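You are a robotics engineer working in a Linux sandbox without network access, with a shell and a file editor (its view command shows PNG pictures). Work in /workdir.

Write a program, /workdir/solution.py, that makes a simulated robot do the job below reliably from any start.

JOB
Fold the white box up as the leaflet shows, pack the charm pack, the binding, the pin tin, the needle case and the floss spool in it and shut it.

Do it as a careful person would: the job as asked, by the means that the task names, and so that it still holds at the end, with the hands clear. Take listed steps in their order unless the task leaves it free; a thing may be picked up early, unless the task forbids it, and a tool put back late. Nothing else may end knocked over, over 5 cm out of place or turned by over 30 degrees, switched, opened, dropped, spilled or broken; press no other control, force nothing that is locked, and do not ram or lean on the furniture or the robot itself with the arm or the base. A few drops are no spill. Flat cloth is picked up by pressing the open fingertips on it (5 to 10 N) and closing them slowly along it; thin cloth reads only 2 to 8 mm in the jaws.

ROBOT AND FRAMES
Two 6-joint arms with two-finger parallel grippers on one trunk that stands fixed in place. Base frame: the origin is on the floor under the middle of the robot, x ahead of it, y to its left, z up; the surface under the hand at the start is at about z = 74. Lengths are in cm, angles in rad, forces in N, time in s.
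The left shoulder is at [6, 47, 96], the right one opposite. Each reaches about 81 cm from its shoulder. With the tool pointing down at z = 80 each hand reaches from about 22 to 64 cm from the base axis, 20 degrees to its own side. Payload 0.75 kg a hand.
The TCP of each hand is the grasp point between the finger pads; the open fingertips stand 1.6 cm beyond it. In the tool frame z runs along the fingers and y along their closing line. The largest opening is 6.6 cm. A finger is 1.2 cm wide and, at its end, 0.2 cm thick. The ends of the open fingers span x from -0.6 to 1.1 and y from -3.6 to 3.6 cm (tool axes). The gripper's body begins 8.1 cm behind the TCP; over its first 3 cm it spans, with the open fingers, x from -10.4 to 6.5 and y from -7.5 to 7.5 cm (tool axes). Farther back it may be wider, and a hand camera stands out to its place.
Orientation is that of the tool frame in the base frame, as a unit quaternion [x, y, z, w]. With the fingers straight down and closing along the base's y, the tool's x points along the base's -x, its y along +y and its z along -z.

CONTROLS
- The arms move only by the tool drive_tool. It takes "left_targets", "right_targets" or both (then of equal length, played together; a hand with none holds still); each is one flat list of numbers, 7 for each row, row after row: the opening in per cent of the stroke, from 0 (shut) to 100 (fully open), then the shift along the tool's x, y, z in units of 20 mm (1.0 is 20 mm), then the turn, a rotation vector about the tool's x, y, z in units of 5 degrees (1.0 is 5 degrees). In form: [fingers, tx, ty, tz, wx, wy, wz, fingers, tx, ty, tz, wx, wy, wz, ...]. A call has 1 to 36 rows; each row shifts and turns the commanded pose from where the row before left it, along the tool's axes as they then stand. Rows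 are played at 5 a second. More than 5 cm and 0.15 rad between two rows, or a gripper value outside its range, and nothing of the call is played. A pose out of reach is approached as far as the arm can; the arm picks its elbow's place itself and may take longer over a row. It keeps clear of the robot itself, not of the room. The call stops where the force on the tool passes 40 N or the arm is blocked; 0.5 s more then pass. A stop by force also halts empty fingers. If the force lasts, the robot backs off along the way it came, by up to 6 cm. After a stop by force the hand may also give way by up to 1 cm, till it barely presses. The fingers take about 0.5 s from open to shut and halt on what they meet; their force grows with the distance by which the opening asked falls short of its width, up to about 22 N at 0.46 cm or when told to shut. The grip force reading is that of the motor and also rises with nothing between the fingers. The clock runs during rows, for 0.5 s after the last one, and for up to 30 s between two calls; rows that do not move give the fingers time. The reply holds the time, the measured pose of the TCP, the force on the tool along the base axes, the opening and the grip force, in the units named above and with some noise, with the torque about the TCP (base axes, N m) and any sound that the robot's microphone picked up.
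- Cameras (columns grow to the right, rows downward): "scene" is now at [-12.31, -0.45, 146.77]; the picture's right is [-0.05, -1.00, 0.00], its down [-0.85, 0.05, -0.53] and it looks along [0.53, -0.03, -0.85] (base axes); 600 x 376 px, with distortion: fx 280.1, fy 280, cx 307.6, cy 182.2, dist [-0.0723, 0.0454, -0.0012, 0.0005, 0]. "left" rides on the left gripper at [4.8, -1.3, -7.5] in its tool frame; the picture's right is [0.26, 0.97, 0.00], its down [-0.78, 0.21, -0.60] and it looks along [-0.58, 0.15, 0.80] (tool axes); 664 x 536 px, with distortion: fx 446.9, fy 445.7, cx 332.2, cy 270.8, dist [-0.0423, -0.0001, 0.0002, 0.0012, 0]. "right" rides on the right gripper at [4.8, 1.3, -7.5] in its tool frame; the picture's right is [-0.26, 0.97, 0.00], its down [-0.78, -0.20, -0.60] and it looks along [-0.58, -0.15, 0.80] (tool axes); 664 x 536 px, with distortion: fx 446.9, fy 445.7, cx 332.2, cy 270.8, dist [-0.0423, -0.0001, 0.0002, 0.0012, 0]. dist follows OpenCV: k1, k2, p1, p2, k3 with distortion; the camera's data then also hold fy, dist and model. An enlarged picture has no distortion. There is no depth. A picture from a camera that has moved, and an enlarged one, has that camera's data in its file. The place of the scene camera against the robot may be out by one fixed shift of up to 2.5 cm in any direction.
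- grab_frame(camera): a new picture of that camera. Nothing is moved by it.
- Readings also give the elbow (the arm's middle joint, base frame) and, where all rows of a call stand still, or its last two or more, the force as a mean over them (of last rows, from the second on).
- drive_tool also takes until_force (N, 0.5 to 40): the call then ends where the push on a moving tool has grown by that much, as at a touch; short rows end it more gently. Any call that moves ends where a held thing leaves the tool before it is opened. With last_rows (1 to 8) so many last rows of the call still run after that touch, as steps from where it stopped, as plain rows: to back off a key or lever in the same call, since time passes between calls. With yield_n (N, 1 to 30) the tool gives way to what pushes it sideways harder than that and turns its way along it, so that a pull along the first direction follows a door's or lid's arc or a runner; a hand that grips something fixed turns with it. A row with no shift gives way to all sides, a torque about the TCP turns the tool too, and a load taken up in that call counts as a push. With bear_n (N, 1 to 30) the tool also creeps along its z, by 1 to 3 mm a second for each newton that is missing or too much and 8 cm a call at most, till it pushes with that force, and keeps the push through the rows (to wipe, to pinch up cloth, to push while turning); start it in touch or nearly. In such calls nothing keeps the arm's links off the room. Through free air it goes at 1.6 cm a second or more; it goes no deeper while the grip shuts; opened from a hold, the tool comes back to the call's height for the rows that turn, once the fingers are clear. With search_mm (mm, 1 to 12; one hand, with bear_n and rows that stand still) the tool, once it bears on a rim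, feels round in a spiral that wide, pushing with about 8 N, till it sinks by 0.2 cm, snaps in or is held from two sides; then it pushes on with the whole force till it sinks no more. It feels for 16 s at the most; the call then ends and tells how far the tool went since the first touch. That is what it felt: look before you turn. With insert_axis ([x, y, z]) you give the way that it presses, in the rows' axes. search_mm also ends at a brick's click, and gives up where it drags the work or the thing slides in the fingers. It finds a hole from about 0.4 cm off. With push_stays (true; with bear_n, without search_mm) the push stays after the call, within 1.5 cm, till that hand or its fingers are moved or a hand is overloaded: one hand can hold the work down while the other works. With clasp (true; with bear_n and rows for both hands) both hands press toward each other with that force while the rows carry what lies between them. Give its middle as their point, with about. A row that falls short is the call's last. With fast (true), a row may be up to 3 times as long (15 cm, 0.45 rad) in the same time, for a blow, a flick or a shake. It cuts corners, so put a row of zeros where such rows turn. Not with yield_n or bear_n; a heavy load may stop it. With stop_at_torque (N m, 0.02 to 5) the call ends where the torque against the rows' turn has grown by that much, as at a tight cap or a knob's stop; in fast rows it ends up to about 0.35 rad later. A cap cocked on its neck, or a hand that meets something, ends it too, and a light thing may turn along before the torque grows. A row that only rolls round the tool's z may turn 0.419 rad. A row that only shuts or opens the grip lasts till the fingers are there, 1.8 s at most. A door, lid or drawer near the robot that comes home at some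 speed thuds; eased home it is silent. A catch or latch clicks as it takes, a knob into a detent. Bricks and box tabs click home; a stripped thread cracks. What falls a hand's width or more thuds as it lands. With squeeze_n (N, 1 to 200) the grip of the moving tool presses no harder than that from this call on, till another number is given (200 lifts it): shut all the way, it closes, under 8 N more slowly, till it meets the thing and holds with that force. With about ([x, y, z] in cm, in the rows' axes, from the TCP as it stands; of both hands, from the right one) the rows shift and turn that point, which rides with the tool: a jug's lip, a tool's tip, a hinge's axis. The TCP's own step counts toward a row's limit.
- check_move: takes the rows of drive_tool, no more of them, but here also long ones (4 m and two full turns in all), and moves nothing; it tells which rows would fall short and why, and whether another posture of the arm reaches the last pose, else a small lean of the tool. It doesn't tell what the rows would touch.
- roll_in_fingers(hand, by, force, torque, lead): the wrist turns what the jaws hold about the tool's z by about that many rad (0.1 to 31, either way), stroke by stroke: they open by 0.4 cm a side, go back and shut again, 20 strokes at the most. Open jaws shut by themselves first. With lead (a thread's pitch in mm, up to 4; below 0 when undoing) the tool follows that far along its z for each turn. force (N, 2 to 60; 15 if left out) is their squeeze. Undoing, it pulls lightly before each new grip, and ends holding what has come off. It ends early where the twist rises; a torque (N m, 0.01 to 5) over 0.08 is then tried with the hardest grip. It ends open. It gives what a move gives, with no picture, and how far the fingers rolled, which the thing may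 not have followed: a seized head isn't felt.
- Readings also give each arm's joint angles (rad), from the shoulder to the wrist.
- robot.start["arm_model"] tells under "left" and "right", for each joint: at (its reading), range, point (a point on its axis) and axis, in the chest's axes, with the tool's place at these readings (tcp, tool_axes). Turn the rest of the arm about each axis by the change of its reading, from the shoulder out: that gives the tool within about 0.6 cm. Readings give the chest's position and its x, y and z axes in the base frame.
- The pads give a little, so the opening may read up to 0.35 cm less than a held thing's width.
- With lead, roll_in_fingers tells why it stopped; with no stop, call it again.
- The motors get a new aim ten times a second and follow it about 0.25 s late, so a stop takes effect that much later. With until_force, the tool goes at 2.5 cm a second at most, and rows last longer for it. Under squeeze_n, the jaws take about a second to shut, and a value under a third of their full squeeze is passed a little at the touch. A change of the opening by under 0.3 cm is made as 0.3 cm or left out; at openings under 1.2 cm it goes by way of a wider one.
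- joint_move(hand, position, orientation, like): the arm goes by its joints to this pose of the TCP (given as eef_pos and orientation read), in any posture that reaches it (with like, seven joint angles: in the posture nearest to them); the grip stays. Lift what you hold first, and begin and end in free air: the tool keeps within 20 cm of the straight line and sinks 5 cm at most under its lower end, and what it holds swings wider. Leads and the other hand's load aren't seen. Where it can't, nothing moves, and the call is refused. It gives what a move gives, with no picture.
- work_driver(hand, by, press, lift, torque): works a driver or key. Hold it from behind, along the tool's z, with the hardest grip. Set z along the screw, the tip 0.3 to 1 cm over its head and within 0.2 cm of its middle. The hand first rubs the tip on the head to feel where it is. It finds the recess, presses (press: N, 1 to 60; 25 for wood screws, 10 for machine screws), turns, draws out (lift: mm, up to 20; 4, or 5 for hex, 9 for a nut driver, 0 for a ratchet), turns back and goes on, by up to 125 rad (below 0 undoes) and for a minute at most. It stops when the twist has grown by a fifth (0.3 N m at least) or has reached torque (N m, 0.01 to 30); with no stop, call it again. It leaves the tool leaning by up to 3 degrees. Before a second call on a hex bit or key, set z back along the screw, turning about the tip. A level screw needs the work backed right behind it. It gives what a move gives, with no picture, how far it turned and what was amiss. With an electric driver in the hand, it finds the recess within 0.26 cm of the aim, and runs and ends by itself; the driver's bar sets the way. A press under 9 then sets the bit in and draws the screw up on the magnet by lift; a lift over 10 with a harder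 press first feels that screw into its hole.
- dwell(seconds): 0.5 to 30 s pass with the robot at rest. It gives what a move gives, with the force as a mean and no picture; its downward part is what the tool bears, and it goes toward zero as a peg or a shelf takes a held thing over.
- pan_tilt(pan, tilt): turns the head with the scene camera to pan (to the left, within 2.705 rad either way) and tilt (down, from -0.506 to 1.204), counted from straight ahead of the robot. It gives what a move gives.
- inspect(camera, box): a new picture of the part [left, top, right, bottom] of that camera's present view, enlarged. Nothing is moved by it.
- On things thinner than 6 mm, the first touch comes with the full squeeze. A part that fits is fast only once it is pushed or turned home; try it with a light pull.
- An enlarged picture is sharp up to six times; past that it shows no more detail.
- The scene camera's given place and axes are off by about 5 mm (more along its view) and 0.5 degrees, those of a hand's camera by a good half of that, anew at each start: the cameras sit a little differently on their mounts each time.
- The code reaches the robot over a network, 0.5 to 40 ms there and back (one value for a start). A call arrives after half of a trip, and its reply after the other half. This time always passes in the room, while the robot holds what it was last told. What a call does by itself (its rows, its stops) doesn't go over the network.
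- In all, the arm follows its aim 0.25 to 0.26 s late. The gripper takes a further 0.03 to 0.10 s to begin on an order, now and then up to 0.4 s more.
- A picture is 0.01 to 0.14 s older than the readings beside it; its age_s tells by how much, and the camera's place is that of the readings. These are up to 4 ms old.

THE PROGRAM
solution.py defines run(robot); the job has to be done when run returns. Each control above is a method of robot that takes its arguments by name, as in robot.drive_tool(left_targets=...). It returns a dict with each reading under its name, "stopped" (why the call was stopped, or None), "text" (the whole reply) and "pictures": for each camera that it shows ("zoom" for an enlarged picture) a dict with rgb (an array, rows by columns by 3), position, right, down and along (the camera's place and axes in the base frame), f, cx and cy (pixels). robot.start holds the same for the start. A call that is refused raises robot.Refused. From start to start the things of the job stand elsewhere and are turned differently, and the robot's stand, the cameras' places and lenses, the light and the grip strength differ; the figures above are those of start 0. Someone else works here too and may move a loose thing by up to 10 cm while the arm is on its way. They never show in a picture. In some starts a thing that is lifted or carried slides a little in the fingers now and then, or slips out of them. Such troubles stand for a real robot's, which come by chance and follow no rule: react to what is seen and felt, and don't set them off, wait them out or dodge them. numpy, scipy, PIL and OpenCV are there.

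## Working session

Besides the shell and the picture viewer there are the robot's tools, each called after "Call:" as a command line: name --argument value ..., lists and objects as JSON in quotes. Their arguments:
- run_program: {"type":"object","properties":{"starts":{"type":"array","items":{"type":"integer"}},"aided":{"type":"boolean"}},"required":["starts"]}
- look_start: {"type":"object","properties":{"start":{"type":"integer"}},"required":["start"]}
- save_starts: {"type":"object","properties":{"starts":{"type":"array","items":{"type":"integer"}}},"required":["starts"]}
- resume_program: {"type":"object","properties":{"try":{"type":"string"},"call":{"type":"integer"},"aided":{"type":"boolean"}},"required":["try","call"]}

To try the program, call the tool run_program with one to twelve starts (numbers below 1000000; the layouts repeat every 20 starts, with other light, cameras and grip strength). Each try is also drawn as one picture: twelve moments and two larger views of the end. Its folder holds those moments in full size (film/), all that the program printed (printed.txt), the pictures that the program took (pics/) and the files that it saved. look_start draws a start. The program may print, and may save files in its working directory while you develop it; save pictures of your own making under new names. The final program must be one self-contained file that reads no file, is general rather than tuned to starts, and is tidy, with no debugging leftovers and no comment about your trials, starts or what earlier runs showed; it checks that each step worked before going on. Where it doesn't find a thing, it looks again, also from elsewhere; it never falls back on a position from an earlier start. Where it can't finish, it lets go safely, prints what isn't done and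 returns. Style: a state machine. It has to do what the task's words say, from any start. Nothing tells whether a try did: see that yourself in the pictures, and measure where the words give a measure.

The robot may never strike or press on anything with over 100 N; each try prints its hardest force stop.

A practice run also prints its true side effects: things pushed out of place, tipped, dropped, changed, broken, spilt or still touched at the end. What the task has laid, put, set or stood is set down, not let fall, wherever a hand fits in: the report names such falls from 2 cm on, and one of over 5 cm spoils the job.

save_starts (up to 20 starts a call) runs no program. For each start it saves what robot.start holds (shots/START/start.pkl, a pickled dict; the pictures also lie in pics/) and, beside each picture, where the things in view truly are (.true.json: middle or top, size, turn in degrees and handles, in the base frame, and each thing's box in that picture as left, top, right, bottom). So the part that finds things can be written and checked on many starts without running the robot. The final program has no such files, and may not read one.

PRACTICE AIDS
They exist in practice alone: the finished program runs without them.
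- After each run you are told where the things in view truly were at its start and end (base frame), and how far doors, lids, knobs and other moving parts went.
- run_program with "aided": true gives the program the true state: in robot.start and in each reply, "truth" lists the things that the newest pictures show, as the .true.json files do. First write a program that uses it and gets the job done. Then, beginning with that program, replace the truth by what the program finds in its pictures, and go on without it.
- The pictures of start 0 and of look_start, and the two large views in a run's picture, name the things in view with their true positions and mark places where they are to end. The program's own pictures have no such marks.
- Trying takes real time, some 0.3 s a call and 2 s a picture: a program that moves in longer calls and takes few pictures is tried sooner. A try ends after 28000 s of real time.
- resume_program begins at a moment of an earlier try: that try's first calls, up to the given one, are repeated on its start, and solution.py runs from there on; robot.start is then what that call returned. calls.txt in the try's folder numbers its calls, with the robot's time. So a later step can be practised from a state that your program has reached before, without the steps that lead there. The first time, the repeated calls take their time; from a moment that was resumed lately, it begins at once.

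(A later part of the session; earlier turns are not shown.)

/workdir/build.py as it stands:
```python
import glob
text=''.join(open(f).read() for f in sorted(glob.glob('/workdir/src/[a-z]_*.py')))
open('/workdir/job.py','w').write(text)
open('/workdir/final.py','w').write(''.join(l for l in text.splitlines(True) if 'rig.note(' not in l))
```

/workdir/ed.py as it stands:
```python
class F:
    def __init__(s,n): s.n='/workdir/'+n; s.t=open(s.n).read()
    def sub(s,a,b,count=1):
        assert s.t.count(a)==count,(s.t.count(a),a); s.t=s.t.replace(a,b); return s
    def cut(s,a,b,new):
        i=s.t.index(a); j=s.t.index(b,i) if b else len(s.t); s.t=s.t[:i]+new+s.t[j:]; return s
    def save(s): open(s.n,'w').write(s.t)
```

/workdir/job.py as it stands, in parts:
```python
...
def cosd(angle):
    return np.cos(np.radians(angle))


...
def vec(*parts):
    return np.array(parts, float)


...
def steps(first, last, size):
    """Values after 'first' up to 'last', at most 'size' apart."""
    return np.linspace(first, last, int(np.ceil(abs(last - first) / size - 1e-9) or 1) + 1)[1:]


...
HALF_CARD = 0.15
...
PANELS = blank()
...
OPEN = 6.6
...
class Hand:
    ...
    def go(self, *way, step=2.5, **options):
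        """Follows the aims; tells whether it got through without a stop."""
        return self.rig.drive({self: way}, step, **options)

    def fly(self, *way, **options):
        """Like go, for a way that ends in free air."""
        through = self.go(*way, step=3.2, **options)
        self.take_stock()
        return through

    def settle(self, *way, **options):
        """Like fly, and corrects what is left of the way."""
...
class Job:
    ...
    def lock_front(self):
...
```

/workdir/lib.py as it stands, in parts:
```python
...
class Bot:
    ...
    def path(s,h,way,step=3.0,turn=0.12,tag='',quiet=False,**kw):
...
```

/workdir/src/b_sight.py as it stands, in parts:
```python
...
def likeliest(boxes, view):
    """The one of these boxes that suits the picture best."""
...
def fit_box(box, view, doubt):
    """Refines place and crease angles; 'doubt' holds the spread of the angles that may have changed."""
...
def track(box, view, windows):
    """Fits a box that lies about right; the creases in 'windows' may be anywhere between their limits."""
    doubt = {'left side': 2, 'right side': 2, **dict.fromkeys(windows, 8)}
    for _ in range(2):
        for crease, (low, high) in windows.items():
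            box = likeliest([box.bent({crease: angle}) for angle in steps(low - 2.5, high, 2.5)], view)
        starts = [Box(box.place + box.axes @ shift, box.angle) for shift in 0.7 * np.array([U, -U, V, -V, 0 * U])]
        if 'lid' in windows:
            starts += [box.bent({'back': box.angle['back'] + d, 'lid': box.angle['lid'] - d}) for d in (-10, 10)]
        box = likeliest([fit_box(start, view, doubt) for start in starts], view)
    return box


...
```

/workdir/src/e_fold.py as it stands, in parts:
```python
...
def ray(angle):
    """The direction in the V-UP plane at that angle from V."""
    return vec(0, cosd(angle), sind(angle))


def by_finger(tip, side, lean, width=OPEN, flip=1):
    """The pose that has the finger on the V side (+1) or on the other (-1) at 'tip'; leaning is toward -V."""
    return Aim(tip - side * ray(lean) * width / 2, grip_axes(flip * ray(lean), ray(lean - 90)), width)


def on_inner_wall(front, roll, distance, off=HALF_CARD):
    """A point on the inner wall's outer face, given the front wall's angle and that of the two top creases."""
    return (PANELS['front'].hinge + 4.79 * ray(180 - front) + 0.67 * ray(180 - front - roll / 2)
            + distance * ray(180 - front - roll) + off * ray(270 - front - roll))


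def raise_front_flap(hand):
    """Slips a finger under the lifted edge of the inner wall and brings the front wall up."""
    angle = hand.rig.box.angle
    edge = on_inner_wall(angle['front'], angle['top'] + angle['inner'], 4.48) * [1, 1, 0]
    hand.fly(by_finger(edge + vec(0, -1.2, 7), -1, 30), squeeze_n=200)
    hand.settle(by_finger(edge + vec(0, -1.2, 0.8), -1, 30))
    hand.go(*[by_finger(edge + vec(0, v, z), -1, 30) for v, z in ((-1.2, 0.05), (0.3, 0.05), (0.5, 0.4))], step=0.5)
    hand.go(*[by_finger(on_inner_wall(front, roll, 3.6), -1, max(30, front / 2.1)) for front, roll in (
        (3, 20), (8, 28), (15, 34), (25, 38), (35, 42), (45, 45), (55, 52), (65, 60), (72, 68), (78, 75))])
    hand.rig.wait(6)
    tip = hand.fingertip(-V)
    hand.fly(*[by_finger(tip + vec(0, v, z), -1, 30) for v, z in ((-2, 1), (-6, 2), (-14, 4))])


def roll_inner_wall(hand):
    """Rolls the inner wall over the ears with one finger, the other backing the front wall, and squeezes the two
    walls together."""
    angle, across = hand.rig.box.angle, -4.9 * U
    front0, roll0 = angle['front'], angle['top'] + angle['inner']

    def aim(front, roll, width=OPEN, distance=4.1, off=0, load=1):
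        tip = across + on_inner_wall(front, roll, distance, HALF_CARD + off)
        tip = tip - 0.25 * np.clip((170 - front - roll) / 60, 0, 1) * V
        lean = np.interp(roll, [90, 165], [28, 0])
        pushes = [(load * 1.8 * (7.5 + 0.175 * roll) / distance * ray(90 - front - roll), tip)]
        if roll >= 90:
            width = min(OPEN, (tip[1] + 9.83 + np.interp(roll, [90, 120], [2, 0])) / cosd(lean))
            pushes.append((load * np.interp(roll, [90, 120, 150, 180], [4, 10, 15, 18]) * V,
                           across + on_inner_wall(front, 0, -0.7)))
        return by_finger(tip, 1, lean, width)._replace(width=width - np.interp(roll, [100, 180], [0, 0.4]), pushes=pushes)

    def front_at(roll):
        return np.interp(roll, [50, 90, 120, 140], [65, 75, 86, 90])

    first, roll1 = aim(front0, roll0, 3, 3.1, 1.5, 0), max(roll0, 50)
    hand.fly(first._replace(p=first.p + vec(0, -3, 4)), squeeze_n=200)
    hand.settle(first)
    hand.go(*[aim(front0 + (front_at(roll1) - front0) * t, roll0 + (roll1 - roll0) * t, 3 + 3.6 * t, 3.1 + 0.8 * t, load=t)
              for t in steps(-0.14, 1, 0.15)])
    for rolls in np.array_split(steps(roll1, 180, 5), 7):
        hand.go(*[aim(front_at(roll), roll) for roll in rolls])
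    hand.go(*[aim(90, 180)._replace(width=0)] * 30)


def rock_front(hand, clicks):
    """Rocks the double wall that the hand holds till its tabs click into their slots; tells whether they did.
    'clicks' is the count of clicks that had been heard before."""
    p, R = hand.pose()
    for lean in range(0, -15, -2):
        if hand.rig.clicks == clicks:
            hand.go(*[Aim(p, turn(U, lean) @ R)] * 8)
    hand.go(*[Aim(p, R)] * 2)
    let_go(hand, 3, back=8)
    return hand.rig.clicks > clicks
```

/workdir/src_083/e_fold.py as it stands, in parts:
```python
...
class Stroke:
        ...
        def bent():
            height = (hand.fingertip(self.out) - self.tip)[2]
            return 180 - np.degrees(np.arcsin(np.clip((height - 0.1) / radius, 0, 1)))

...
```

```bash
cd /workdir; python3 - <<'E'
from ed import F
f=F('src/e_fold.py')
f.sub('''    hand.go(*[by_finger(on_inner_wall(front, roll, 3.6), -1, max(30, front / 2.1)) for front, roll in (
        (3, 20), (8, 28), (15, 34), (25, 38), (35, 42), (45, 45), (55, 52), (65, 60), (72, 68), (78, 75))])
''','''    hand.go(*[by_finger(on_inner_wall(front, np.interp(front, [3, 15, 70, 90], [20, 32, 39, 50]),
                                      np.interp(front, [3, 40, 90], [3.6, 3.1, 3.8])), -1, max(30, front / 2.4))
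              for front in (3, *steps(3, 90, 7.5))])
''')
f.cut('def roll_inner_wall(hand):','def rock_front','''def roll_inner_wall(hand):
    """Rolls the inner wall over the ears with one finger, the other backing the front wall, and squeezes the two
    walls together. The finger strokes toward the free edge, so that the outer one of the two creases yields first."""
    angle, across = hand.rig.box.angle, -4.9 * U
    front0, roll0 = angle['front'], angle['top'] + angle['inner']

    def aim(front, roll, width=OPEN, off=0, load=1):
        distance = np.interp(roll, [40, 125], [2.6, 4.1])
        tip = across + on_inner_wall(front, roll, distance, HALF_CARD + off)
        tip = tip - 0.25 * np.clip((170 - front - roll) / 60, 0, 1) * V
        lean = np.interp(roll, [90, 165], [28, 0])
        pushes = [(load * 1.8 * (7.5 + 0.175 * roll) / distance * ray(90 - front - roll), tip)]
        if roll >= 90:
            width = min(OPEN, (tip[1] + 9.83 + np.interp(roll, [90, 120], [2, 0])) / cosd(lean))
            pushes.append((load * np.interp(roll, [90, 120, 150, 180], [4, 10, 15, 18]) * V,
                           across + on_inner_wall(front, 0, -0.7)))
        return by_finger(tip, 1, lean, width)._replace(width=width - np.interp(roll, [100, 180], [0, 0.4]), pushes=pushes)

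    def front_at(roll):
        return np.interp(roll, [40, 90, 120], [78, 87, 90])

    first, roll1 = aim(front0, roll0, 3, 1.7, 0), max(roll0, 40)
    hand.fly(first._replace(p=first.p + vec(0, -3, 4)), squeeze_n=200)
    hand.settle(first)
    hand.go(*[aim(front0 + (front_at(roll1) - front0) * t, roll0 + (roll1 - roll0) * t, 3 + 3.6 * t, load=t)
              for t in steps(-0.14, 1, 0.15)])
    for rolls in np.array_split(steps(roll1, 180, 5), 9):
        hand.go(*[aim(front_at(roll), roll) for roll in rolls])
    hand.go(*[aim(90, 180)._replace(width=0)] * 30)


''').save()
F('src/b_sight.py').sub('''        box = likeliest([fit_box(start, view, doubt) for start in starts], view)
''','''        box = likeliest([fit_box(start, view, doubt) for start in starts], view)
        box = box.bent({crease: np.clip(box.angle[crease], low - 6, high + 6) for crease, (low, high) in windows.items()})
''').save()
E
python3 build.py; cat > solution.py <<'E'
import sys; sys.path.insert(0,'/workdir')
import dev
def run(robot): dev.run(robot,until='fold_back_ears')
E
```

```text
(no output)
```

Call:
resume_program --try "runs/087_start3" --call 313 --aided true

```text
start 3: the program ran to its end; ended at 892 s after 180 calls; force stops 19, the hardest at 44 N; side effects: none; picture: runs/088_start3/film.png
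truly, at the start (base frame, cm): white box middle [41.9, 22.9, 74.1], turned 24.0 degrees; charm pack middle [52.8, -8.3, 75.7], turned -83.0 degrees; white box inside top [41.8, 23.0, 74.3], turned 24.0 degrees; binding middle [48.2, -16.0, 75.9], turned -87.0 degrees; pin tin middle [42.8, -8.3, 75.7], turned -87.0 degrees; needle case middle [33.9, -10.2, 75.6], turned -93.0 degrees; floss spool middle [38.7, -17.0, 76.0], turned -87.0 degrees; white box left side middle [31.3, 18.3, 74.1], turned to 0.0 degrees (shut 90.0, open 0.0); kit box parts board middle [44.0, -12.2, 74.4], turned -87.0 degrees; white box front wall middle [46.7, 11.8, 74.1], turned to -0.0 degrees (shut 90.0, open 0.0); white box left front ear middle [36.2, 7.1, 74.1], turned to -0.0 degrees (shut 90.0, open 0.0); white box left back ear middle [26.5, 29.3, 74.1], turned to 0.0 degrees (shut 90.0, open 0.0); white box back wall middle [37.1, 34.0, 74.1], turned to -0.0 degrees (shut 90.0, open 0.0); white box wall top middle [47.8, 9.3, 74.1], turned to -0.0 degrees (shut 90.0, open 0.0); white box right side middle [52.5, 27.5, 74.1], turned to 0.0 degrees (shut 90.0, open 0.0); white box inner wall middle [48.9, 6.8, 74.1], turned to 0.0 degrees (shut 90.0, open 0.0)
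truly, at the end (base frame, cm): white box middle [33.9, 12.6, 74.1], turned -5.0 degrees; charm pack middle [52.8, -8.3, 75.7], turned -83.0 degrees; white box inside top [33.9, 12.8, 74.3], turned -5.0 degrees; binding middle [48.2, -16.0, 75.9], turned -87.0 degrees; pin tin middle [42.8, -8.3, 75.7], turned -87.0 degrees; needle case middle [33.9, -10.2, 75.6], turned -93.0 degrees; floss spool middle [38.7, -17.0, 76.0], turned -87.0 degrees; white box right back ear middle [44.9, 23.6, 76.5], turned to -20.1 degrees (shut 90.0, open 0.0); white box lid middle [35.8, 36.2, 74.1], turned to 0.0 degrees (shut 90.0, open 0.0); white box left back ear middle [24.1, 24.8, 76.6], turned to -39.6 degrees (shut 90.0, open 0.0); white box back wall middle [34.9, 24.6, 74.1], turned to -0.0 degrees (shut 90.0, open 0.0); white box right lid wing middle [46.4, 35.6, 74.2], turned to 0.2 degrees (shut 90.0, open 0.0); white box left lid wing middle [25.3, 37.3, 74.2], turned to 0.1 degrees (shut 90.0, open 0.0); white box lid flap middle [36.7, 47.2, 74.2], turned to 0.0 degrees (shut 90.0, open 0.0); kit box parts board middle [44.0, -12.2, 74.4], turned -87.0 degrees; white box right side middle [43.1, 11.9, 76.6], turned to 89.7 degrees (shut 90.0, open 0.0)
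truly, parts that move: white box left side turns from 90 (shut) to 0 (open) degrees: 0 at the start, 0 to 158.5 on the way, 91.9 at the end; white box front wall turns from 90 (shut) to 0 (open) degrees: -0 at the start, -2 to 90.7 on the way, 46 at the end; white box left front ear turns from 90 (shut) to 0 (open) degrees: -0 at the start, -71.2 to 147.8 on the way, 88.5 at the end; white box left back ear turns from 90 (shut) to 0 (open) degrees: 0 at the start, -71.1 to 0.3 on the way, -39.6 at the end; white box back wall turns from 90 (shut) to 0 (open) degrees: -0 at the start, -0.3 to 0.5 on the way, -0 at the end; white box wall top turns from 90 (shut) to 0 (open) degrees: -0 at the start, -0.2 to 65.6 on the way, 37.2 at the end; white box right side turns from 90 (shut) to 0 (open) degrees: 0 at the start, 0 to 149.9 on the way, 89.7 at the end; white box inner wall turns from 90 (shut) to 0 (open) degrees: 0 at the start, -0.1 to 137.5 on the way, 75.7 at the end
resumed (np.float64(0.0), -87, '087_start3', 313)
FAILED Trouble('could not lock the front wall')
lock_front 493 [33.9 12.6 -5. ] Ls=92 Fw=46 LF=88 LB=-40 Wt=37 Rs=90 Iw=76 RB=-20 RF=87
```

Call:
resume_program --try "runs/087_start3" --call 291 --aided true

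```text
start 3: the program ran to its end; ended at 632 s after 62 calls; force stops 1, the hardest at 40 N; side effects: none; picture: runs/089_start3/film.png
truly, at the start (base frame, cm): white box middle [41.9, 22.9, 74.1], turned 24.0 degrees; charm pack middle [52.8, -8.3, 75.7], turned -83.0 degrees; white box inside top [41.8, 23.0, 74.3], turned 24.0 degrees; binding middle [48.2, -16.0, 75.9], turned -87.0 degrees; pin tin middle [42.8, -8.3, 75.7], turned -87.0 degrees; needle case middle [33.9, -10.2, 75.6], turned -93.0 degrees; floss spool middle [38.7, -17.0, 76.0], turned -87.0 degrees; white box left side middle [31.3, 18.3, 74.1], turned to 0.0 degrees (shut 90.0, open 0.0); kit box parts board middle [44.0, -12.2, 74.4], turned -87.0 degrees; white box front wall middle [46.7, 11.8, 74.1], turned to -0.0 degrees (shut 90.0, open 0.0); white box left front ear middle [36.2, 7.1, 74.1], turned to -0.0 degrees (shut 90.0, open 0.0); white box left back ear middle [26.5, 29.3, 74.1], turned to 0.0 degrees (shut 90.0, open 0.0); white box back wall middle [37.1, 34.0, 74.1], turned to -0.0 degrees (shut 90.0, open 0.0); white box wall top middle [47.8, 9.3, 74.1], turned to -0.0 degrees (shut 90.0, open 0.0); white box right side middle [52.5, 27.5, 74.1], turned to 0.0 degrees (shut 90.0, open 0.0); white box inner wall middle [48.9, 6.8, 74.1], turned to 0.0 degrees (shut 90.0, open 0.0)
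truly, at the end (base frame, cm): white box middle [33.5, 12.0, 74.1], turned -4.0 degrees; charm pack middle [52.8, -8.3, 75.7], turned -83.0 degrees; white box inside top [33.5, 12.2, 74.3], turned -4.0 degrees; binding middle [48.2, -16.0, 75.9], turned -87.0 degrees; pin tin middle [42.8, -8.3, 75.7], turned -87.0 degrees; needle case middle [33.9, -10.2, 75.6], turned -93.0 degrees; floss spool middle [38.7, -17.0, 76.0], turned -87.0 degrees; white box right back ear middle [44.3, 23.2, 76.5], turned to -20.2 degrees (shut 90.0, open 0.0); white box lid middle [35.1, 35.6, 74.2], turned to -0.1 degrees (shut 90.0, open 0.0); white box left back ear middle [23.4, 24.1, 76.5], turned to -39.9 degrees (shut 90.0, open 0.0); white box back wall middle [34.3, 24.1, 74.2], turned to 0.1 degrees (shut 90.0, open 0.0); white box right lid wing middle [45.6, 35.2, 74.2], turned to 0.2 degrees (shut 90.0, open 0.0); white box left lid wing middle [24.5, 36.6, 74.2], turned to 0.1 degrees (shut 90.0, open 0.0); white box lid flap middle [35.8, 46.7, 74.2], turned to 0.0 degrees (shut 90.0, open 0.0); kit box parts board middle [44.0, -12.2, 74.4], turned -87.0 degrees; white box right side middle [42.6, 11.4, 76.6], turned to 90.0 degrees (shut 90.0, open 0.0)
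truly, parts that move: white box left side turns from 90 (shut) to 0 (open) degrees: 0 at the start, 0 to 158.5 on the way, 90 at the end; white box front wall turns from 90 (shut) to 0 (open) degrees: -0 at the start, -2 to 90.6 on the way, 89.5 at the end; white box left front ear turns from 90 (shut) to 0 (open) degrees: -0 at the start, -71.2 to 147.8 on the way, 89.6 at the end; white box left back ear turns from 90 (shut) to 0 (open) degrees: 0 at the start, -71.1 to 0.3 on the way, -39.9 at the end; white box back wall turns from 90 (shut) to 0 (open) degrees: -0 at the start, -0.2 to 0.2 on the way, 0.1 at the end; white box wall top turns from 90 (shut) to 0 (open) degrees: -0 at the start, -0.2 to 97.4 on the way, 79.2 at the end; white box right side turns from 90 (shut) to 0 (open) degrees: 0 at the start, 0 to 149.9 on the way, 90 at the end; white box inner wall turns from 90 (shut) to 0 (open) degrees: 0 at the start, -0.1 to 109.5 on the way, 99.8 at the end
resumed (np.float64(0.0), -87, '087_start3', 291)
fold_back_ears 353 [33.5 12.  -4. ] Ls=90 Fw=90 LF=90 LB=-40 Wt=79 Rs=90 Iw=100 RB=-20 RF=90
```

```bash
cd /workdir; for r in 088 089; do python3 show.py $r 290 380 | grep -v "press_on\|carry\|take_hold\|let_go\|LOOK\|lift_off"; done
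```

```text
##### 088_start3
[328] roll_inner_wall r p=[-4.9 -21.1 8.9] e=[-0. -0.5 -0.3] F=[1 0 3] w=2.97 g=0 | 
[329] roll_inner_wall r p=[-4.7 -17.6 5.5] e=[0.2 0.1 0.2] F=[-3 -6 3] w=2.97 g=0 | 
[330] roll_inner_wall r p=[-6. -11.5 6.5] e=[-1.1 1.1 0.2] F=[-2 -10 3] w=6.55 g=0 | Fw=79 LF=89 Wt=8 Rs=89 Iw=38 
[331] roll_inner_wall r p=[-5.9 -10.3 5.7] e=[-1. 0.6 -0.2] F=[-2 -7 6] w=6.6 g=0 | Fw=83 Wt=14 Iw=52 
[332] roll_inner_wall r p=[-5.9 -10. 4.3] e=[-1. -0.3 -1.] F=[-3 -7 4] w=6.6 g=1 | Fw=80 Wt=16 Iw=82 
[333] roll_inner_wall r p=[-5.9 -9.3 2.8] e=[-1. -0.4 -1.4] F=[-3 -9 6] w=6.6 g=0 | Fw=90 Wt=14 Iw=102 
[334] roll_inner_wall r p=[-5.9 -8.7 2.2] e=[-1. -0.5 -1.4] F=[-2 -8 6] w=5.68 g=0 | LF=90 Iw=115 
[335] roll_inner_wall r p=[-5.9 -8. 1.5] e=[-1. -0.3 -1.3] F=[-4 -9 4] w=4.44 g=1 | Fw=87 Wt=12 Iw=125 
[336] roll_inner_wall r p=[-5.8 -8.1 0.9] e=[-0.9 -0.2 -1.1] F=[-3 -9 4] w=3.75 g=1 | Fw=89 Iw=133 
[337] roll_inner_wall r p=[-5.8 -8.2 0.7] e=[-0.9 0.2 -0.8] F=[-4 -9 4] w=2.83 g=2 | Fw=90 Wt=14 Iw=138 
[338] roll_inner_wall r p=[-5.9 -8.5 0.6] e=[-1. 0.3 -0.5] F=[-5 -6 0] w=2.09 g=13 | Ls=90 Wt=28 Iw=133 
[339] roll_inner_wall r p=[-5.8 -8.9 0.5] e=[-0.9 0.4 -0.3] F=[3 18 -4] w=1.22 g=17 | Wt=47 Rs=90 Iw=127 
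[340] roll_inner_wall r p=[-5.8 -9.1 0.6] e=[-0.9 0.2 -0.3] F=[0 11 -4] w=0.83 g=24 | Wt=59 Iw=120 
[341] rock_front r p=[-5.8 -9.1 0.6] e=[0. 0. -0.] F=[-3 -5 7] w=0.85 g=23 | 
[342] rock_front r p=[-5.8 -9.1 0.5] e=[0. -0. -0.] F=[-6 -18 4] w=0.85 g=23 | box[33.5 11.8 -4.4] Wt=60 Iw=119 
[343] rock_front r p=[-5.7 -9.1 0.6] e=[0. -0. -0.] F=[-6 -19 7] w=0.9 g=24 | 
[344] rock_front r p=[-5.7 -9.1 0.6] e=[0.1 0. 0.] F=[-7 -22 5] w=0.92 g=23 | 
[345] rock_front r p=[-5.5 -9. 0.6] e=[0.3 0.1 0.] F=[-7 -23 5] w=1.01 g=23 | box[33.6 12. -3.7] Wt=63 Iw=117 
[346] rock_front r p=[-5.5 -9.1 0.6] e=[0.3 0. 0.] F=[-6 -22 5] w=1.15 g=23 | Wt=66 Iw=114 
[347] rock_front r p=[-5.5 -9.1 0.6] e=[0.3 -0. 0.] F=[-7 -23 4] w=1.33 g=23 | 
 IK miss [27.6 3.1 74.6] 0.26 [1.2 1.22 0.52 -0.09 1.64 1.25]
[348] rock_front r p=[-5.5 -9.2 0.6] e=[0.3 -0.1 0.] F=[-6 -23 5] w=1.45 g=22 | 
[349] rock_front r p=[-5.4 -8.8 0.6] e=[0.4 0.3 0.] F=[5 16 -1] w=0.83 g=24 | Wt=60 Iw=119 
[351] lock_front r p=[1.8 -37.7 28.2] e=[0.1 0.1 0.2] F=[4 5 1] w=2.99 g=0 | 
== raise_front @354
== lock_front @354
[361] roll_inner_wall r p=[-5.1 -13.2 11.] e=[-0.2 -0.5 -0.1] F=[-5 -8 0] w=1.17 g=0 | 
[362] roll_inner_wall r p=[-5. -9.3 6.9] e=[-0.1 0.4 -0.2] F=[-4 -9 1] w=1.17 g=0 | 
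[363] roll_inner_wall r p=[-4.6 -9.7 6.7] e=[0.3 -0. -0.4] F=[5 12 -3] w=1.17 g=0 | 
[364] roll_inner_wall r p=[-4.8 -10.1 7.1] e=[0.1 -0.4 -0.] F=[5 8 -4] w=1.17 g=0 | 
[365] roll_inner_wall r p=[-5.1 -7. 5.9] e=[-0.2 0.9 2.8] F=[4 7 3] w=5.01 g=0 STOP in row 8 (right hand): the force on the tool passed its limit at 40 N (the reading | L
[366] roll_inner_wall r p=[-5.1 -6.9 5.7] e=[-0.2 0.9 3.1] F=[4 9 2] w=4.3 g=0 STOP in row 3 (right hand): the force on the tool passed its limit at 40 N (the reading | F
[367] roll_inner_wall r p=[-5.1 -6.7 5.5] e=[-0.2 1.2 3.4] F=[4 9 0] w=4.0 g=0 STOP in row 3 (right hand): the force on the tool passed its limit at 40 N (the reading | b
[368] roll_inner_wall r p=[-5. -6.6 5.3] e=[-0.1 1.5 3.5] F=[4 10 3] w=3.31 g=1 STOP in row 3 (right hand): the force on the tool passed its limit at 40 N (the reading | 
[369] roll_inner_wall r p=[-4.9 -6.8 5.1] e=[-0. 1.6 3.6] F=[-6 -13 30] w=2.55 g=0 | Iw=82 
[370] roll_inner_wall r p=[-4.9 -7. 5.] e=[-0. 1.7 3.8] F=[-6 -13 30] w=1.96 g=0 | LF=91 Wt=39 Iw=83 
[371] roll_inner_wall r p=[-4.9 -7.2 4.9] e=[-0. 1.7 3.8] F=[-6 -13 28] w=1.61 g=0 | 
[372] roll_inner_wall r p=[-4.9 -7.3 4.9] e=[-0. 1.7 3.9] F=[2 9 26] w=1.31 g=0 | Fw=66 LF=92 
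[373] roll_inner_wall r p=[-4.9 -7.4 4.9] e=[-0. 1.7 4.] F=[3 10 25] w=0.97 g=0 | 
[374] roll_inner_wall r p=[-4.9 -7.6 4.9] e=[-0. 1.7 4.] F=[1 10 23] w=0.48 g=0 | Fw=67 LF=94 Rs=91 Iw=84 
[375] roll_inner_wall r p=[-4.8 -7.6 4.8] e=[0.1 1.7 4.] F=[-1 3 22] w=0.0 g=18 | Fw=68 LF=92 Wt=38 
[376] rock_front r p=[-4.8 -7.4 4.9] e=[0. 0.2 0.1] F=[1 2 -3] w=0.0 g=19 | Fw=64 LF=89 Rs=90 
[377] rock_front r p=[-4.8 -7.6 5.1] e=[0.1 0. 0.3] F=[-5 -13 1] w=0.0 g=18 | Fw=54 Wt=39 
[378] rock_front r p=[-4.8 -7.6 5.] e=[0.1 0. 0.2] F=[-5 -14 2] w=0.0 g=18 | 
[379] rock_front r p=[-4.8 -7.6 5.] e=[0.1 0. 0.2] F=[-5 -13 2] w=0.0 g=18 | 
[380] rock_front r p=[-4.8 -7.7 5.] e=[0.1 -0.1 0.2] F=[-5 -15 2] w=0.0 g=18 | 
##### 089_start3
[305] raise_front_flap r p=[0.2 -18.1 8.4] e=[0.2 -0.3 -0.3] F=[-6 -9 2] w=6.55 g=0 | 
[306] raise_front_flap r p=[0.1 -17.8 2.7] e=[0.1 0. 0.3] F=[1 2 3] w=6.55 g=0 | 
[307] raise_front_flap r p=[-0.1 -17.8 2.3] e=[-0.1 0.1 -0.2] F=[1 1 4] w=6.55 g=0 | 
[308] raise_front_flap r p=[-0.1 -16.2 2.] e=[-0.1 -0. -0.] F=[-4 -6 0] w=6.55 g=0 | 
[309] raise_front_flap r p=[0.5 -4.1 10.2] e=[0.5 -0.2 0.1] F=[-10 -19 4] w=6.55 g=0 | Fw=90 LF=90 Wt=10 Iw=29 RF=90 
[310] raise_front_flap dwell | box[35.9 21.1 -4.] 
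[311] raise_front_flap r p=[0.4 -17.5 13.3] e=[-0. 0.3 -0.6] F=[8 11 -2] w=6.55 g=0 | Fw=51 Wt=2 Iw=16 RF=87 
[312] raise_front r p=[-1.3 -47.5 28.1] e=[-0.3 -0.7 0.1] F=[6 5 3] w=6.55 g=0 | LF=87 
== raise_front @315
== lock_front @315
[329] roll_inner_wall r p=[-5.2 -20.3 9.1] e=[-0.3 -0. -0.3] F=[0 1 3] w=2.97 g=0 | box[33.4 11.8 -4.7] 
[330] roll_inner_wall r p=[-4.6 -17.3 5.8] e=[0.3 -0. 0.3] F=[-4 -6 3] w=2.97 g=0 | 
[331] roll_inner_wall r p=[-4.9 -17.1 5.5] e=[0. 0.2 0.1] F=[2 -1 3] w=2.97 g=0 | 
[332] roll_inner_wall r p=[-6.3 -11.7 6.1] e=[-1.4 0.9 -0.3] F=[-3 -10 3] w=6.55 g=0 | Fw=88 LF=90 Wt=4 Iw=19 
[333] roll_inner_wall r p=[-6.2 -10.5 5.3] e=[-1.3 0.4 -0.6] F=[-4 -11 7] w=6.6 g=0 | Fw=91 Wt=15 Iw=35 
[334] roll_inner_wall r p=[-6.1 -9.8 4.4] e=[-1.2 0. -0.8] F=[-3 -7 8] w=6.6 g=0 | Wt=39 Iw=38 
[335] roll_inner_wall r p=[-6.1 -9.4 2.9] e=[-1.2 -0.5 -1.4] F=[-3 -8 6] w=6.6 g=0 | Wt=76 Iw=35 
[336] roll_inner_wall r p=[-6. -8.8 2.2] e=[-1.1 -0.6 -1.4] F=[-4 -8 6] w=5.73 g=0 | Wt=93 Iw=33 
[337] roll_inner_wall r p=[-5.8 -8. 1.7] e=[-0.9 -0.3 -1.1] F=[-4 -8 6] w=4.42 g=1 | Ls=90 Fw=88 Wt=97 Iw=38 RF=90 
[338] roll_inner_wall r p=[-5.7 -8.1 1.1] e=[-0.8 -0.2 -0.9] F=[-4 -9 5] w=3.8 g=2 | Iw=50 
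[339] roll_inner_wall r p=[-5.7 -8.4 0.8] e=[-0.8 -0. -0.7] F=[-4 -8 5] w=2.88 g=2 | Iw=61 
[340] roll_inner_wall r p=[-5.7 -8.2 0.9] e=[-0.8 0.6 -0.2] F=[-5 -7 4] w=2.35 g=22 | Wt=96 Iw=63 
[341] roll_inner_wall r p=[-5.7 -8.5 1.] e=[-0.8 0.8 0.2] F=[2 18 -2] w=1.84 g=16 | Wt=81 Iw=86 
[342] roll_inner_wall r p=[-5.7 -8.9 1.] e=[-0.8 0.4 0.2] F=[-1 6 0] w=0.85 g=21 | Fw=90 Wt=71 Iw=110 
[343] rock_front r p=[-5.7 -8.9 1.] e=[0. 0. -0.] F=[-5 -16 7] w=0.85 g=21 | 
[344] rock_front r p=[-5.7 -8.9 1.] e=[0. 0. -0.] F=[-6 -17 5] w=0.85 g=22 | Wt=73 Iw=107 
[345] rock_front r p=[-5.6 -8.9 1.] e=[0.1 0. -0.1] F=[-6 -17 4] w=0.9 g=22 | Wt=76 Iw=105 
[346] rock_front r p=[-5.6 -8.9 1.] e=[0.1 -0. -0.1] F=[-6 -18 5] w=0.92 g=23 | Wt=78 Iw=103 
[347] rock_front r p=[-5.5 -8.9 1.] e=[0.2 -0. -0.1] F=[-6 -19 3] w=0.99 g=23 heard: click, click | box[33.5 12. -3.8] Wt=80 Iw=101 
[348] rock_front r p=[-5.5 -8.9 0.9] e=[0.2 0.1 -0.1] F=[4 15 -2] w=0.85 g=21 | 
[350] lock_front r p=[1.2 -37.9 28.] e=[-0.3 -0.1 -0.] F=[4 4 1] w=3.01 g=0 | 
== END fold_back_ears 353
```

```bash
cd /workdir; python3 - <<'E'
from ed import F
f=F('src/e_fold.py')
f.cut('def roll_inner_wall(hand):','def rock_front','''def roll_inner_wall(hand):
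    """Rolls the inner wall over the ears with one finger, the other backing the front wall, and squeezes the two
    walls together. The finger strokes toward the free edge, so that the outer one of the two creases yields first."""
    angle, across = hand.rig.box.angle, -4.9 * U
    front0, roll0 = angle['front'], angle['top'] + angle['inner']

    def aim(front, roll, width=OPEN, off=0, load=1):
        distance = np.interp(roll, [20, 55, 135], [1.5, 2.1, 4.1])
        tip = across + on_inner_wall(front, roll, distance, HALF_CARD + off)
        tip = tip - 0.25 * np.clip((170 - front - roll) / 60, 0, 1) * V
        lean = np.interp(roll, [90, 165], [28, 0]) + (90 - front) / 2.5 * (roll0 > 70)
        pushes = [(load * 1.8 * (7.5 + 0.175 * roll) / max(distance, 2.6) * ray(90 - front - roll), tip)]
        if roll >= 90 or roll0 > 70:
            gap = HALF_CARD + np.interp(roll, [90, 120], [2, 0]) * (roll0 <= 70) + off
            width = min(OPEN, ((tip - PANELS['front'].hinge) @ ray(90 - front) + gap) / cosd(90 - front - lean))
            pushes.append((load * np.interp(roll, [90, 120, 150, 180], [4, 10, 15, 18]) * V,
                           across + on_inner_wall(front, 0, -0.7)))
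        return by_finger(tip, 1, lean, width)._replace(width=width - np.interp(roll, [100, 180], [0, 0.4]), pushes=pushes)

    first, roll1 = aim(front0, roll0, 3, 2, 0), roll0 + 12
    hand.fly(first._replace(p=first.p + vec(0, -3, 4)), squeeze_n=200)
    hand.settle(first)
    hand.go(*[aim(front0 + (90 - front0) * t, roll0 + (roll1 - roll0) * t, 3 + 3.6 * t, load=t)
              for t in steps(-0.14, 1, 0.1)])
    for rolls in np.array_split(steps(roll1, 180, 5), 9):
        hand.go(*[aim(90, roll) for roll in rolls])
    hand.go(*[aim(90, 180)._replace(width=0)] * 30)


''').save()
E
python3 build.py; cat > solution.py <<'E'
import sys; sys.path.insert(0,'/workdir')
import dev
def run(robot): dev.run(robot,until='raise_front')
E
```

```text
(no output)
```

```bash
cd /workdir; cat > solution.py <<'E'
import sys; sys.path.insert(0,'/workdir')
import dev
def run(robot): dev.run(robot,script=lambda job: job.lock_front())
E
```

```text
(no output)
```

Call:
resume_program --try "runs/087_start3" --call 313 --aided true

```text
start 3: the program ran to its end; ended at 639 s after 41 calls; force stops 0; side effects: none; picture: runs/090_start3/film.png
truly, at the start (base frame, cm): white box middle [41.9, 22.9, 74.1], turned 24.0 degrees; charm pack middle [52.8, -8.3, 75.7], turned -83.0 degrees; white box inside top [41.8, 23.0, 74.3], turned 24.0 degrees; binding middle [48.2, -16.0, 75.9], turned -87.0 degrees; pin tin middle [42.8, -8.3, 75.7], turned -87.0 degrees; needle case middle [33.9, -10.2, 75.6], turned -93.0 degrees; floss spool middle [38.7, -17.0, 76.0], turned -87.0 degrees; white box left side middle [31.3, 18.3, 74.1], turned to 0.0 degrees (shut 90.0, open 0.0); kit box parts board middle [44.0, -12.2, 74.4], turned -87.0 degrees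; white box front wall middle [46.7, 11.8, 74.1], turned to -0.0 degrees (shut 90.0, open 0.0); white box left front ear middle [36.2, 7.1, 74.1], turned to -0.0 degrees (shut 90.0, open 0.0); white box left back ear middle [26.5, 29.3, 74.1], turned to 0.0 degrees (shut 90.0, open 0.0); white box back wall middle [37.1, 34.0, 74.1], turned to -0.0 degrees (shut 90.0, open 0.0); white box wall top middle [47.8, 9.3, 74.1], turned to -0.0 degrees (shut 90.0, open 0.0); white box right side middle [52.5, 27.5, 74.1], turned to 0.0 degrees (shut 90.0, open 0.0); white box inner wall middle [48.9, 6.8, 74.1], turned to 0.0 degrees (shut 90.0, open 0.0)
truly, at the end (base frame, cm): white box middle [33.7, 12.2, 74.1], turned -3.0 degrees; charm pack middle [52.8, -8.3, 75.7], turned -83.0 degrees; white box inside top [33.7, 12.4, 74.3], turned -3.0 degrees; binding middle [48.2, -16.0, 75.9], turned -87.0 degrees; pin tin middle [42.8, -8.3, 75.7], turned -87.0 degrees; needle case middle [33.9, -10.2, 75.6], turned -93.0 degrees; floss spool middle [38.7, -17.0, 76.0], turned -87.0 degrees; white box right back ear middle [44.5, 23.5, 76.5], turned to -20.2 degrees (shut 90.0, open 0.0); white box lid middle [35.1, 35.8, 74.2], turned to -0.1 degrees (shut 90.0, open 0.0); white box back wall middle [34.4, 24.3, 74.2], turned to 0.1 degrees (shut 90.0, open 0.0); white box left back ear middle [23.5, 24.2, 76.6], turned to -39.9 degrees (shut 90.0, open 0.0); white box right lid wing middle [45.7, 35.5, 74.2], turned to 0.2 degrees (shut 90.0, open 0.0); white box left lid wing middle [24.5, 36.7, 74.2], turned to 0.1 degrees (shut 90.0, open 0.0); kit box parts board middle [44.0, -12.2, 74.4], turned -87.0 degrees; white box lid flap middle [35.7, 46.9, 74.2], turned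 to 0.0 degrees (shut 90.0, open 0.0); white box wall top middle [33.0, -0.4, 78.3], turned to 36.3 degrees (shut 90.0, open 0.0)
truly, parts that move: white box left side turns from 90 (shut) to 0 (open) degrees: 0 at the start, 0 to 90.6 on the way, 90.6 at the end; white box front wall turns from 90 (shut) to 0 (open) degrees: -0 at the start, -0 to 90.7 on the way, 52.2 at the end; white box left front ear turns from 90 (shut) to 0 (open) degrees: -0 at the start, -0 to 90 on the way, 87.8 at the end; white box left back ear turns from 90 (shut) to 0 (open) degrees: 0 at the start, -39.9 to 0 on the way, -39.9 at the end; white box back wall turns from 90 (shut) to 0 (open) degrees: -0 at the start, -0.1 to 0.5 on the way, 0.1 at the end; white box wall top turns from 90 (shut) to 0 (open) degrees: -0 at the start, -0 to 65.4 on the way, 36.3 at the end; white box right side turns from 90 (shut) to 0 (open) degrees: 0 at the start, 0 to 90.6 on the way, 89.7 at the end; white box inner wall turns from 90 (shut) to 0 (open) degrees: 0 at the start, 0 to 137.1 on the way, 78.1 at the end
resumed (np.float64(0.0), -87, '087_start3', 313)
```

```bash
cd /workdir; for r in 090; do python3 show.py $r 290 380 | grep -v "press_on\|carry\|take_hold\|let_go\|LOOK\|lift_off"; done
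```

```text
##### 090_start3
[328] roll_inner_wall r p=[-4.9 -21.2 8.] e=[-0. -0.5 -0.3] F=[0 1 3] w=2.97 g=0 | 
[329] roll_inner_wall r p=[-4.7 -17.6 4.5] e=[0.2 0.1 0.2] F=[-4 -6 4] w=2.97 g=0 | box[33.5 11.8 -4.6] 
[330] roll_inner_wall r p=[-5.8 -10.6 5.4] e=[-0.9 0.7 -0.1] F=[-2 -9 5] w=6.6 g=0 | Fw=90 LF=90 Wt=10 Iw=40 
[331] roll_inner_wall r p=[-5.7 -10.1 4.7] e=[-0.8 0.2 -0.4] F=[0 -6 8] w=6.6 g=0 | Wt=15 Iw=56 
[332] roll_inner_wall r p=[-5.6 -10.3 3.3] e=[-0.7 -0.7 -1.3] F=[-3 -7 7] w=6.6 g=0 | Fw=89 Wt=16 Iw=101 
[333] roll_inner_wall r p=[-5.8 -9.7 2.3] e=[-0.9 -0.9 -1.7] F=[-2 -7 5] w=6.23 g=0 | Fw=85 Wt=12 Iw=120 
[334] roll_inner_wall r p=[-5.8 -8.9 1.9] e=[-0.9 -0.7 -1.6] F=[-3 -7 6] w=5.2 g=1 | Fw=86 Iw=125 
[335] roll_inner_wall r p=[-5.8 -8.4 1.5] e=[-0.9 -0.6 -1.3] F=[-3 -9 5] w=4.12 g=1 | Fw=88 Iw=131 
[336] roll_inner_wall r p=[-5.8 -8.2 1.] e=[-0.9 -0.3 -1.] F=[-4 -8 3] w=3.68 g=2 | Fw=90 Wt=11 Iw=136 
[337] roll_inner_wall r p=[-5.8 -8.1 0.8] e=[-0.9 0.3 -0.6] F=[-5 -9 4] w=2.69 g=3 | Fw=90 Wt=16 Iw=137 
[338] roll_inner_wall r p=[-5.8 -8.4 0.7] e=[-0.9 0.4 -0.4] F=[-5 -8 2] w=2.07 g=19 | Ls=90 Wt=27 Iw=134 
[339] roll_inner_wall r p=[-5.8 -8.9 0.7] e=[-0.9 0.5 -0.2] F=[3 16 -3] w=1.08 g=17 | Wt=50 Rs=90 Iw=125 
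[340] roll_inner_wall r p=[-5.7 -9. 0.6] e=[-0.8 0.3 -0.2] F=[-2 4 -4] w=0.83 g=21 | Wt=58 Iw=121 
[341] rock_front r p=[-5.7 -9. 0.6] e=[0. 0. -0.] F=[-2 -8 5] w=0.83 g=21 | 
[342] rock_front r p=[-5.7 -9. 0.6] e=[0. -0. -0.] F=[-5 -14 4] w=0.85 g=21 | Wt=60 Iw=120 
[343] rock_front r p=[-5.7 -9. 0.6] e=[0. -0. -0.] F=[-6 -17 4] w=0.9 g=22 | 
[344] rock_front r p=[-5.7 -9. 0.6] e=[0. -0. -0.] F=[-5 -16 4] w=0.92 g=23 | 
[345] rock_front r p=[-5.6 -9. 0.6] e=[0.2 -0. 0.] F=[-6 -20 4] w=0.99 g=23 | box[33.6 12. -3.7] Iw=119 
[346] rock_front r p=[-5.5 -9. 0.7] e=[0.2 -0. 0.1] F=[-7 -21 5] w=1.13 g=23 | Wt=62 Iw=118 
[347] rock_front r p=[-5.4 -9. 0.7] e=[0.3 -0. 0.1] F=[-6 -24 6] w=1.31 g=23 | Wt=65 Iw=115 
 IK miss [27.7 3.2 74.6] 0.54 [1.2 1.22 0.5 -0.08 1.65 1.24]
[348] rock_front r p=[-5.4 -9.1 0.7] e=[0.3 -0.1 0.1] F=[-6 -22 5] w=1.43 g=23 | box[33.7 12.2 -3.4] 
[349] rock_front r p=[-5.4 -8.8 0.6] e=[0.3 0.3 -0.] F=[6 15 0] w=0.83 g=23 | Wt=60 Iw=120 
[351] lock_front r p=[1.3 -37.7 27.8] e=[-0.1 0.1 -0.2] F=[4 5 1] w=2.99 g=0 | 
```

```bash
cd /workdir; python3 - <<'E'
from ed import F
f=F('src/e_fold.py')
f.sub("distance = np.interp(roll, [20, 55, 135], [1.5, 2.1, 4.1])","distance = np.interp(roll, [20, 45, 110], [1.5, 2, 4.1])")
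f.sub("[(load * 1.8 * (7.5 + 0.175 * roll) / max(distance, 2.6) * ray(90 - front - roll), tip)]","[(load * np.interp(roll, [100, 140, 180], [4, 13, 17]) * ray(90 - front - roll), tip)]")
f.save()
E
python3 build.py
```

```text
(no output)
```

Call:
resume_program --try "runs/087_start3" --call 313 --aided true

```text
start 3: the program ran to its end; ended at 638 s after 39 calls; force stops 0; side effects: none; picture: runs/091_start3/film.png
truly, at the start (base frame, cm): white box middle [41.9, 22.9, 74.1], turned 24.0 degrees; charm pack middle [52.8, -8.3, 75.7], turned -83.0 degrees; white box inside top [41.8, 23.0, 74.3], turned 24.0 degrees; binding middle [48.2, -16.0, 75.9], turned -87.0 degrees; pin tin middle [42.8, -8.3, 75.7], turned -87.0 degrees; needle case middle [33.9, -10.2, 75.6], turned -93.0 degrees; floss spool middle [38.7, -17.0, 76.0], turned -87.0 degrees; white box left side middle [31.3, 18.3, 74.1], turned to 0.0 degrees (shut 90.0, open 0.0); kit box parts board middle [44.0, -12.2, 74.4], turned -87.0 degrees; white box front wall middle [46.7, 11.8, 74.1], turned to -0.0 degrees (shut 90.0, open 0.0); white box left front ear middle [36.2, 7.1, 74.1], turned to -0.0 degrees (shut 90.0, open 0.0); white box left back ear middle [26.5, 29.3, 74.1], turned to 0.0 degrees (shut 90.0, open 0.0); white box back wall middle [37.1, 34.0, 74.1], turned to -0.0 degrees (shut 90.0, open 0.0); white box wall top middle [47.8, 9.3, 74.1], turned to -0.0 degrees (shut 90.0, open 0.0); white box right side middle [52.5, 27.5, 74.1], turned to 0.0 degrees (shut 90.0, open 0.0); white box inner wall middle [48.9, 6.8, 74.1], turned to 0.0 degrees (shut 90.0, open 0.0)
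truly, at the end (base frame, cm): white box middle [33.7, 11.8, 74.1], turned -3.0 degrees; charm pack middle [52.8, -8.3, 75.7], turned -83.0 degrees; white box inside top [33.8, 12.0, 74.3], turned -3.0 degrees; binding middle [48.2, -16.0, 75.9], turned -87.0 degrees; pin tin middle [42.8, -8.3, 75.7], turned -87.0 degrees; needle case middle [33.9, -10.2, 75.6], turned -93.0 degrees; floss spool middle [38.7, -17.0, 76.0], turned -87.0 degrees; white box right back ear middle [44.5, 23.1, 76.5], turned to -20.2 degrees (shut 90.0, open 0.0); white box lid middle [35.0, 35.4, 74.2], turned to -0.2 degrees (shut 90.0, open 0.0); white box back wall middle [34.4, 23.9, 74.2], turned to 0.2 degrees (shut 90.0, open 0.0); white box left back ear middle [23.5, 23.8, 76.6], turned to -39.9 degrees (shut 90.0, open 0.0); white box right lid wing middle [45.6, 35.2, 74.2], turned to 0.2 degrees (shut 90.0, open 0.0); white box left lid wing middle [24.5, 36.3, 74.2], turned to 0.1 degrees (shut 90.0, open 0.0); white box lid flap middle [35.7, 46.5, 74.1], turned to 0.0 degrees (shut 90.0, open 0.0); kit box parts board middle [44.0, -12.2, 74.4], turned -87.0 degrees; white box right side middle [42.9, 11.3, 76.6], turned to 89.7 degrees (shut 90.0, open 0.0)
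truly, parts that move: white box left side turns from 90 (shut) to 0 (open) degrees: 0 at the start, 0 to 90.2 on the way, 90.2 at the end; white box front wall turns from 90 (shut) to 0 (open) degrees: -0 at the start, -0 to 90.6 on the way, 52.2 at the end; white box left front ear turns from 90 (shut) to 0 (open) degrees: -0 at the start, -0 to 90.1 on the way, 87.5 at the end; white box left back ear turns from 90 (shut) to 0 (open) degrees: 0 at the start, -39.9 to 0 on the way, -39.9 at the end; white box back wall turns from 90 (shut) to 0 (open) degrees: -0 at the start, -0.5 to 0.7 on the way, 0.2 at the end; white box wall top turns from 90 (shut) to 0 (open) degrees: -0 at the start, -0 to 65.1 on the way, 36.4 at the end; white box right side turns from 90 (shut) to 0 (open) degrees: 0 at the start, 0 to 90.2 on the way, 89.7 at the end; white box inner wall turns from 90 (shut) to 0 (open) degrees: 0 at the start, 0 to 133.2 on the way, 73.6 at the end
resumed (np.float64(0.0), -87, '087_start3', 313)
```

```bash
cd /workdir; for r in 091; do python3 show.py $r 290 380 | grep -v "press_on\|carry\|take_hold\|let_go\|LOOK\|lift_off"; done
```

```text
##### 091_start3
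[326] roll_inner_wall r p=[-4.8 -21.2 8.1] e=[0.1 -0.5 -0.2] F=[2 1 3] w=2.97 g=0 | 
[327] roll_inner_wall r p=[-5.1 -17.7 4.4] e=[-0.2 0. 0.1] F=[-4 -5 3] w=2.97 g=0 | 
[328] roll_inner_wall r p=[-4.8 -10.8 5.5] e=[0.1 0.4 -0.1] F=[-3 -10 4] w=6.6 g=0 | Fw=90 LF=90 Wt=9 Iw=38 
[329] roll_inner_wall r p=[-4.8 -10.2 4.8] e=[0.1 -0.2 -0.4] F=[-5 -12 6] w=6.55 g=0 | Wt=16 Iw=51 RF=90 
[330] roll_inner_wall r p=[-4.7 -9.5 4.2] e=[0.2 -0.3 -0.5] F=[-5 -13 6] w=6.58 g=0 | Wt=25 Iw=60 
[331] roll_inner_wall r p=[-4.8 -8.3 3.9] e=[0.1 0.3 0.] F=[-1 -10 6] w=6.6 g=0 | Iw=66 
[332] roll_inner_wall r p=[-5.2 -7.3 3.2] e=[-0.3 0.6 0.] F=[-2 -11 5] w=5.77 g=0 | Iw=79 
[333] roll_inner_wall r p=[-5.2 -7.4 2.2] e=[-0.3 0.3 -0.4] F=[0 -5 4] w=4.46 g=4 | box[33.4 11.5 -4.6] Wt=23 Iw=102 
[334] roll_inner_wall r p=[-5.4 -7.8 1.3] e=[-0.5 0.2 -0.7] F=[-2 -7 3] w=3.61 g=1 | Fw=87 Wt=22 Iw=120 
[335] roll_inner_wall r p=[-5.4 -8.2 0.9] e=[-0.5 0.1 -0.6] F=[-5 -10 3] w=2.55 g=2 | Fw=90 Iw=133 
[336] roll_inner_wall r p=[-5.4 -8.6 0.7] e=[-0.5 0.2 -0.4] F=[-6 -12 4] w=1.84 g=7 | Wt=36 Iw=129 
[337] roll_inner_wall r p=[-5.4 -8.9 0.7] e=[-0.5 0.4 -0.1] F=[3 14 -3] w=1.13 g=15 | Ls=90 Wt=50 Iw=125 
[338] roll_inner_wall r p=[-5.3 -9. 0.7] e=[-0.4 0.3 -0.2] F=[0 7 -5] w=0.83 g=23 | Wt=58 Iw=121 
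[339] rock_front r p=[-5.3 -9. 0.7] e=[0. 0. 0.] F=[-7 -21 7] w=0.83 g=23 | 
[340] rock_front r p=[-5.3 -9. 0.6] e=[0.1 0. -0.] F=[-8 -20 6] w=0.85 g=23 | Wt=60 Iw=120 
[341] rock_front r p=[-5.3 -9. 0.6] e=[0.1 0. -0.] F=[-7 -20 5] w=0.9 g=23 | 
[342] rock_front r p=[-5.2 -9. 0.6] e=[0.1 0. -0.] F=[-8 -22 6] w=0.92 g=24 | 
[343] rock_front r p=[-5.1 -9. 0.7] e=[0.2 0. -0.] F=[-7 -22 4] w=1.01 g=23 | box[33.6 11.7 -3.7] 
[344] rock_front r p=[-5. -9. 0.7] e=[0.3 0. 0.1] F=[-8 -24 5] w=1.13 g=23 | Wt=61 
[345] rock_front r p=[-4.9 -9.1 0.8] e=[0.4 -0. 0.1] F=[-9 -26 6] w=1.29 g=23 | tilt1 Wt=64 Rs=90 Iw=115 
[346] rock_front r p=[-4.9 -9.1 0.8] e=[0.5 -0. 0.1] F=[-8 -25 6] w=1.43 g=23 | box[33.7 11.9 -3.4] tilt1 
[347] rock_front r p=[-4.9 -8.8 0.6] e=[0.5 0.3 -0.1] F=[7 15 -2] w=0.83 g=23 | Wt=60 Iw=120 
[349] lock_front r p=[1.8 -37.3 28.5] e=[0.2 0.2 0.5] F=[4 6 1] w=3.04 g=0 | RF=87 
```

```bash
cd /workdir; python3 - <<'E'
from ed import F
f=F('src/e_fold.py')
f.sub("np.interp(roll, [20, 45, 110], [1.5, 2, 4.1])","np.interp(roll, [20, 50, 100, 135], [0.8, 1.1, 2.4, 4.1])")
f.sub("np.interp(roll, [100, 140, 180], [4, 13, 17])","np.interp(roll, [110, 140, 180], [7, 13, 17])")
f.save()
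E
python3 build.py
```

```text
(no output)
```

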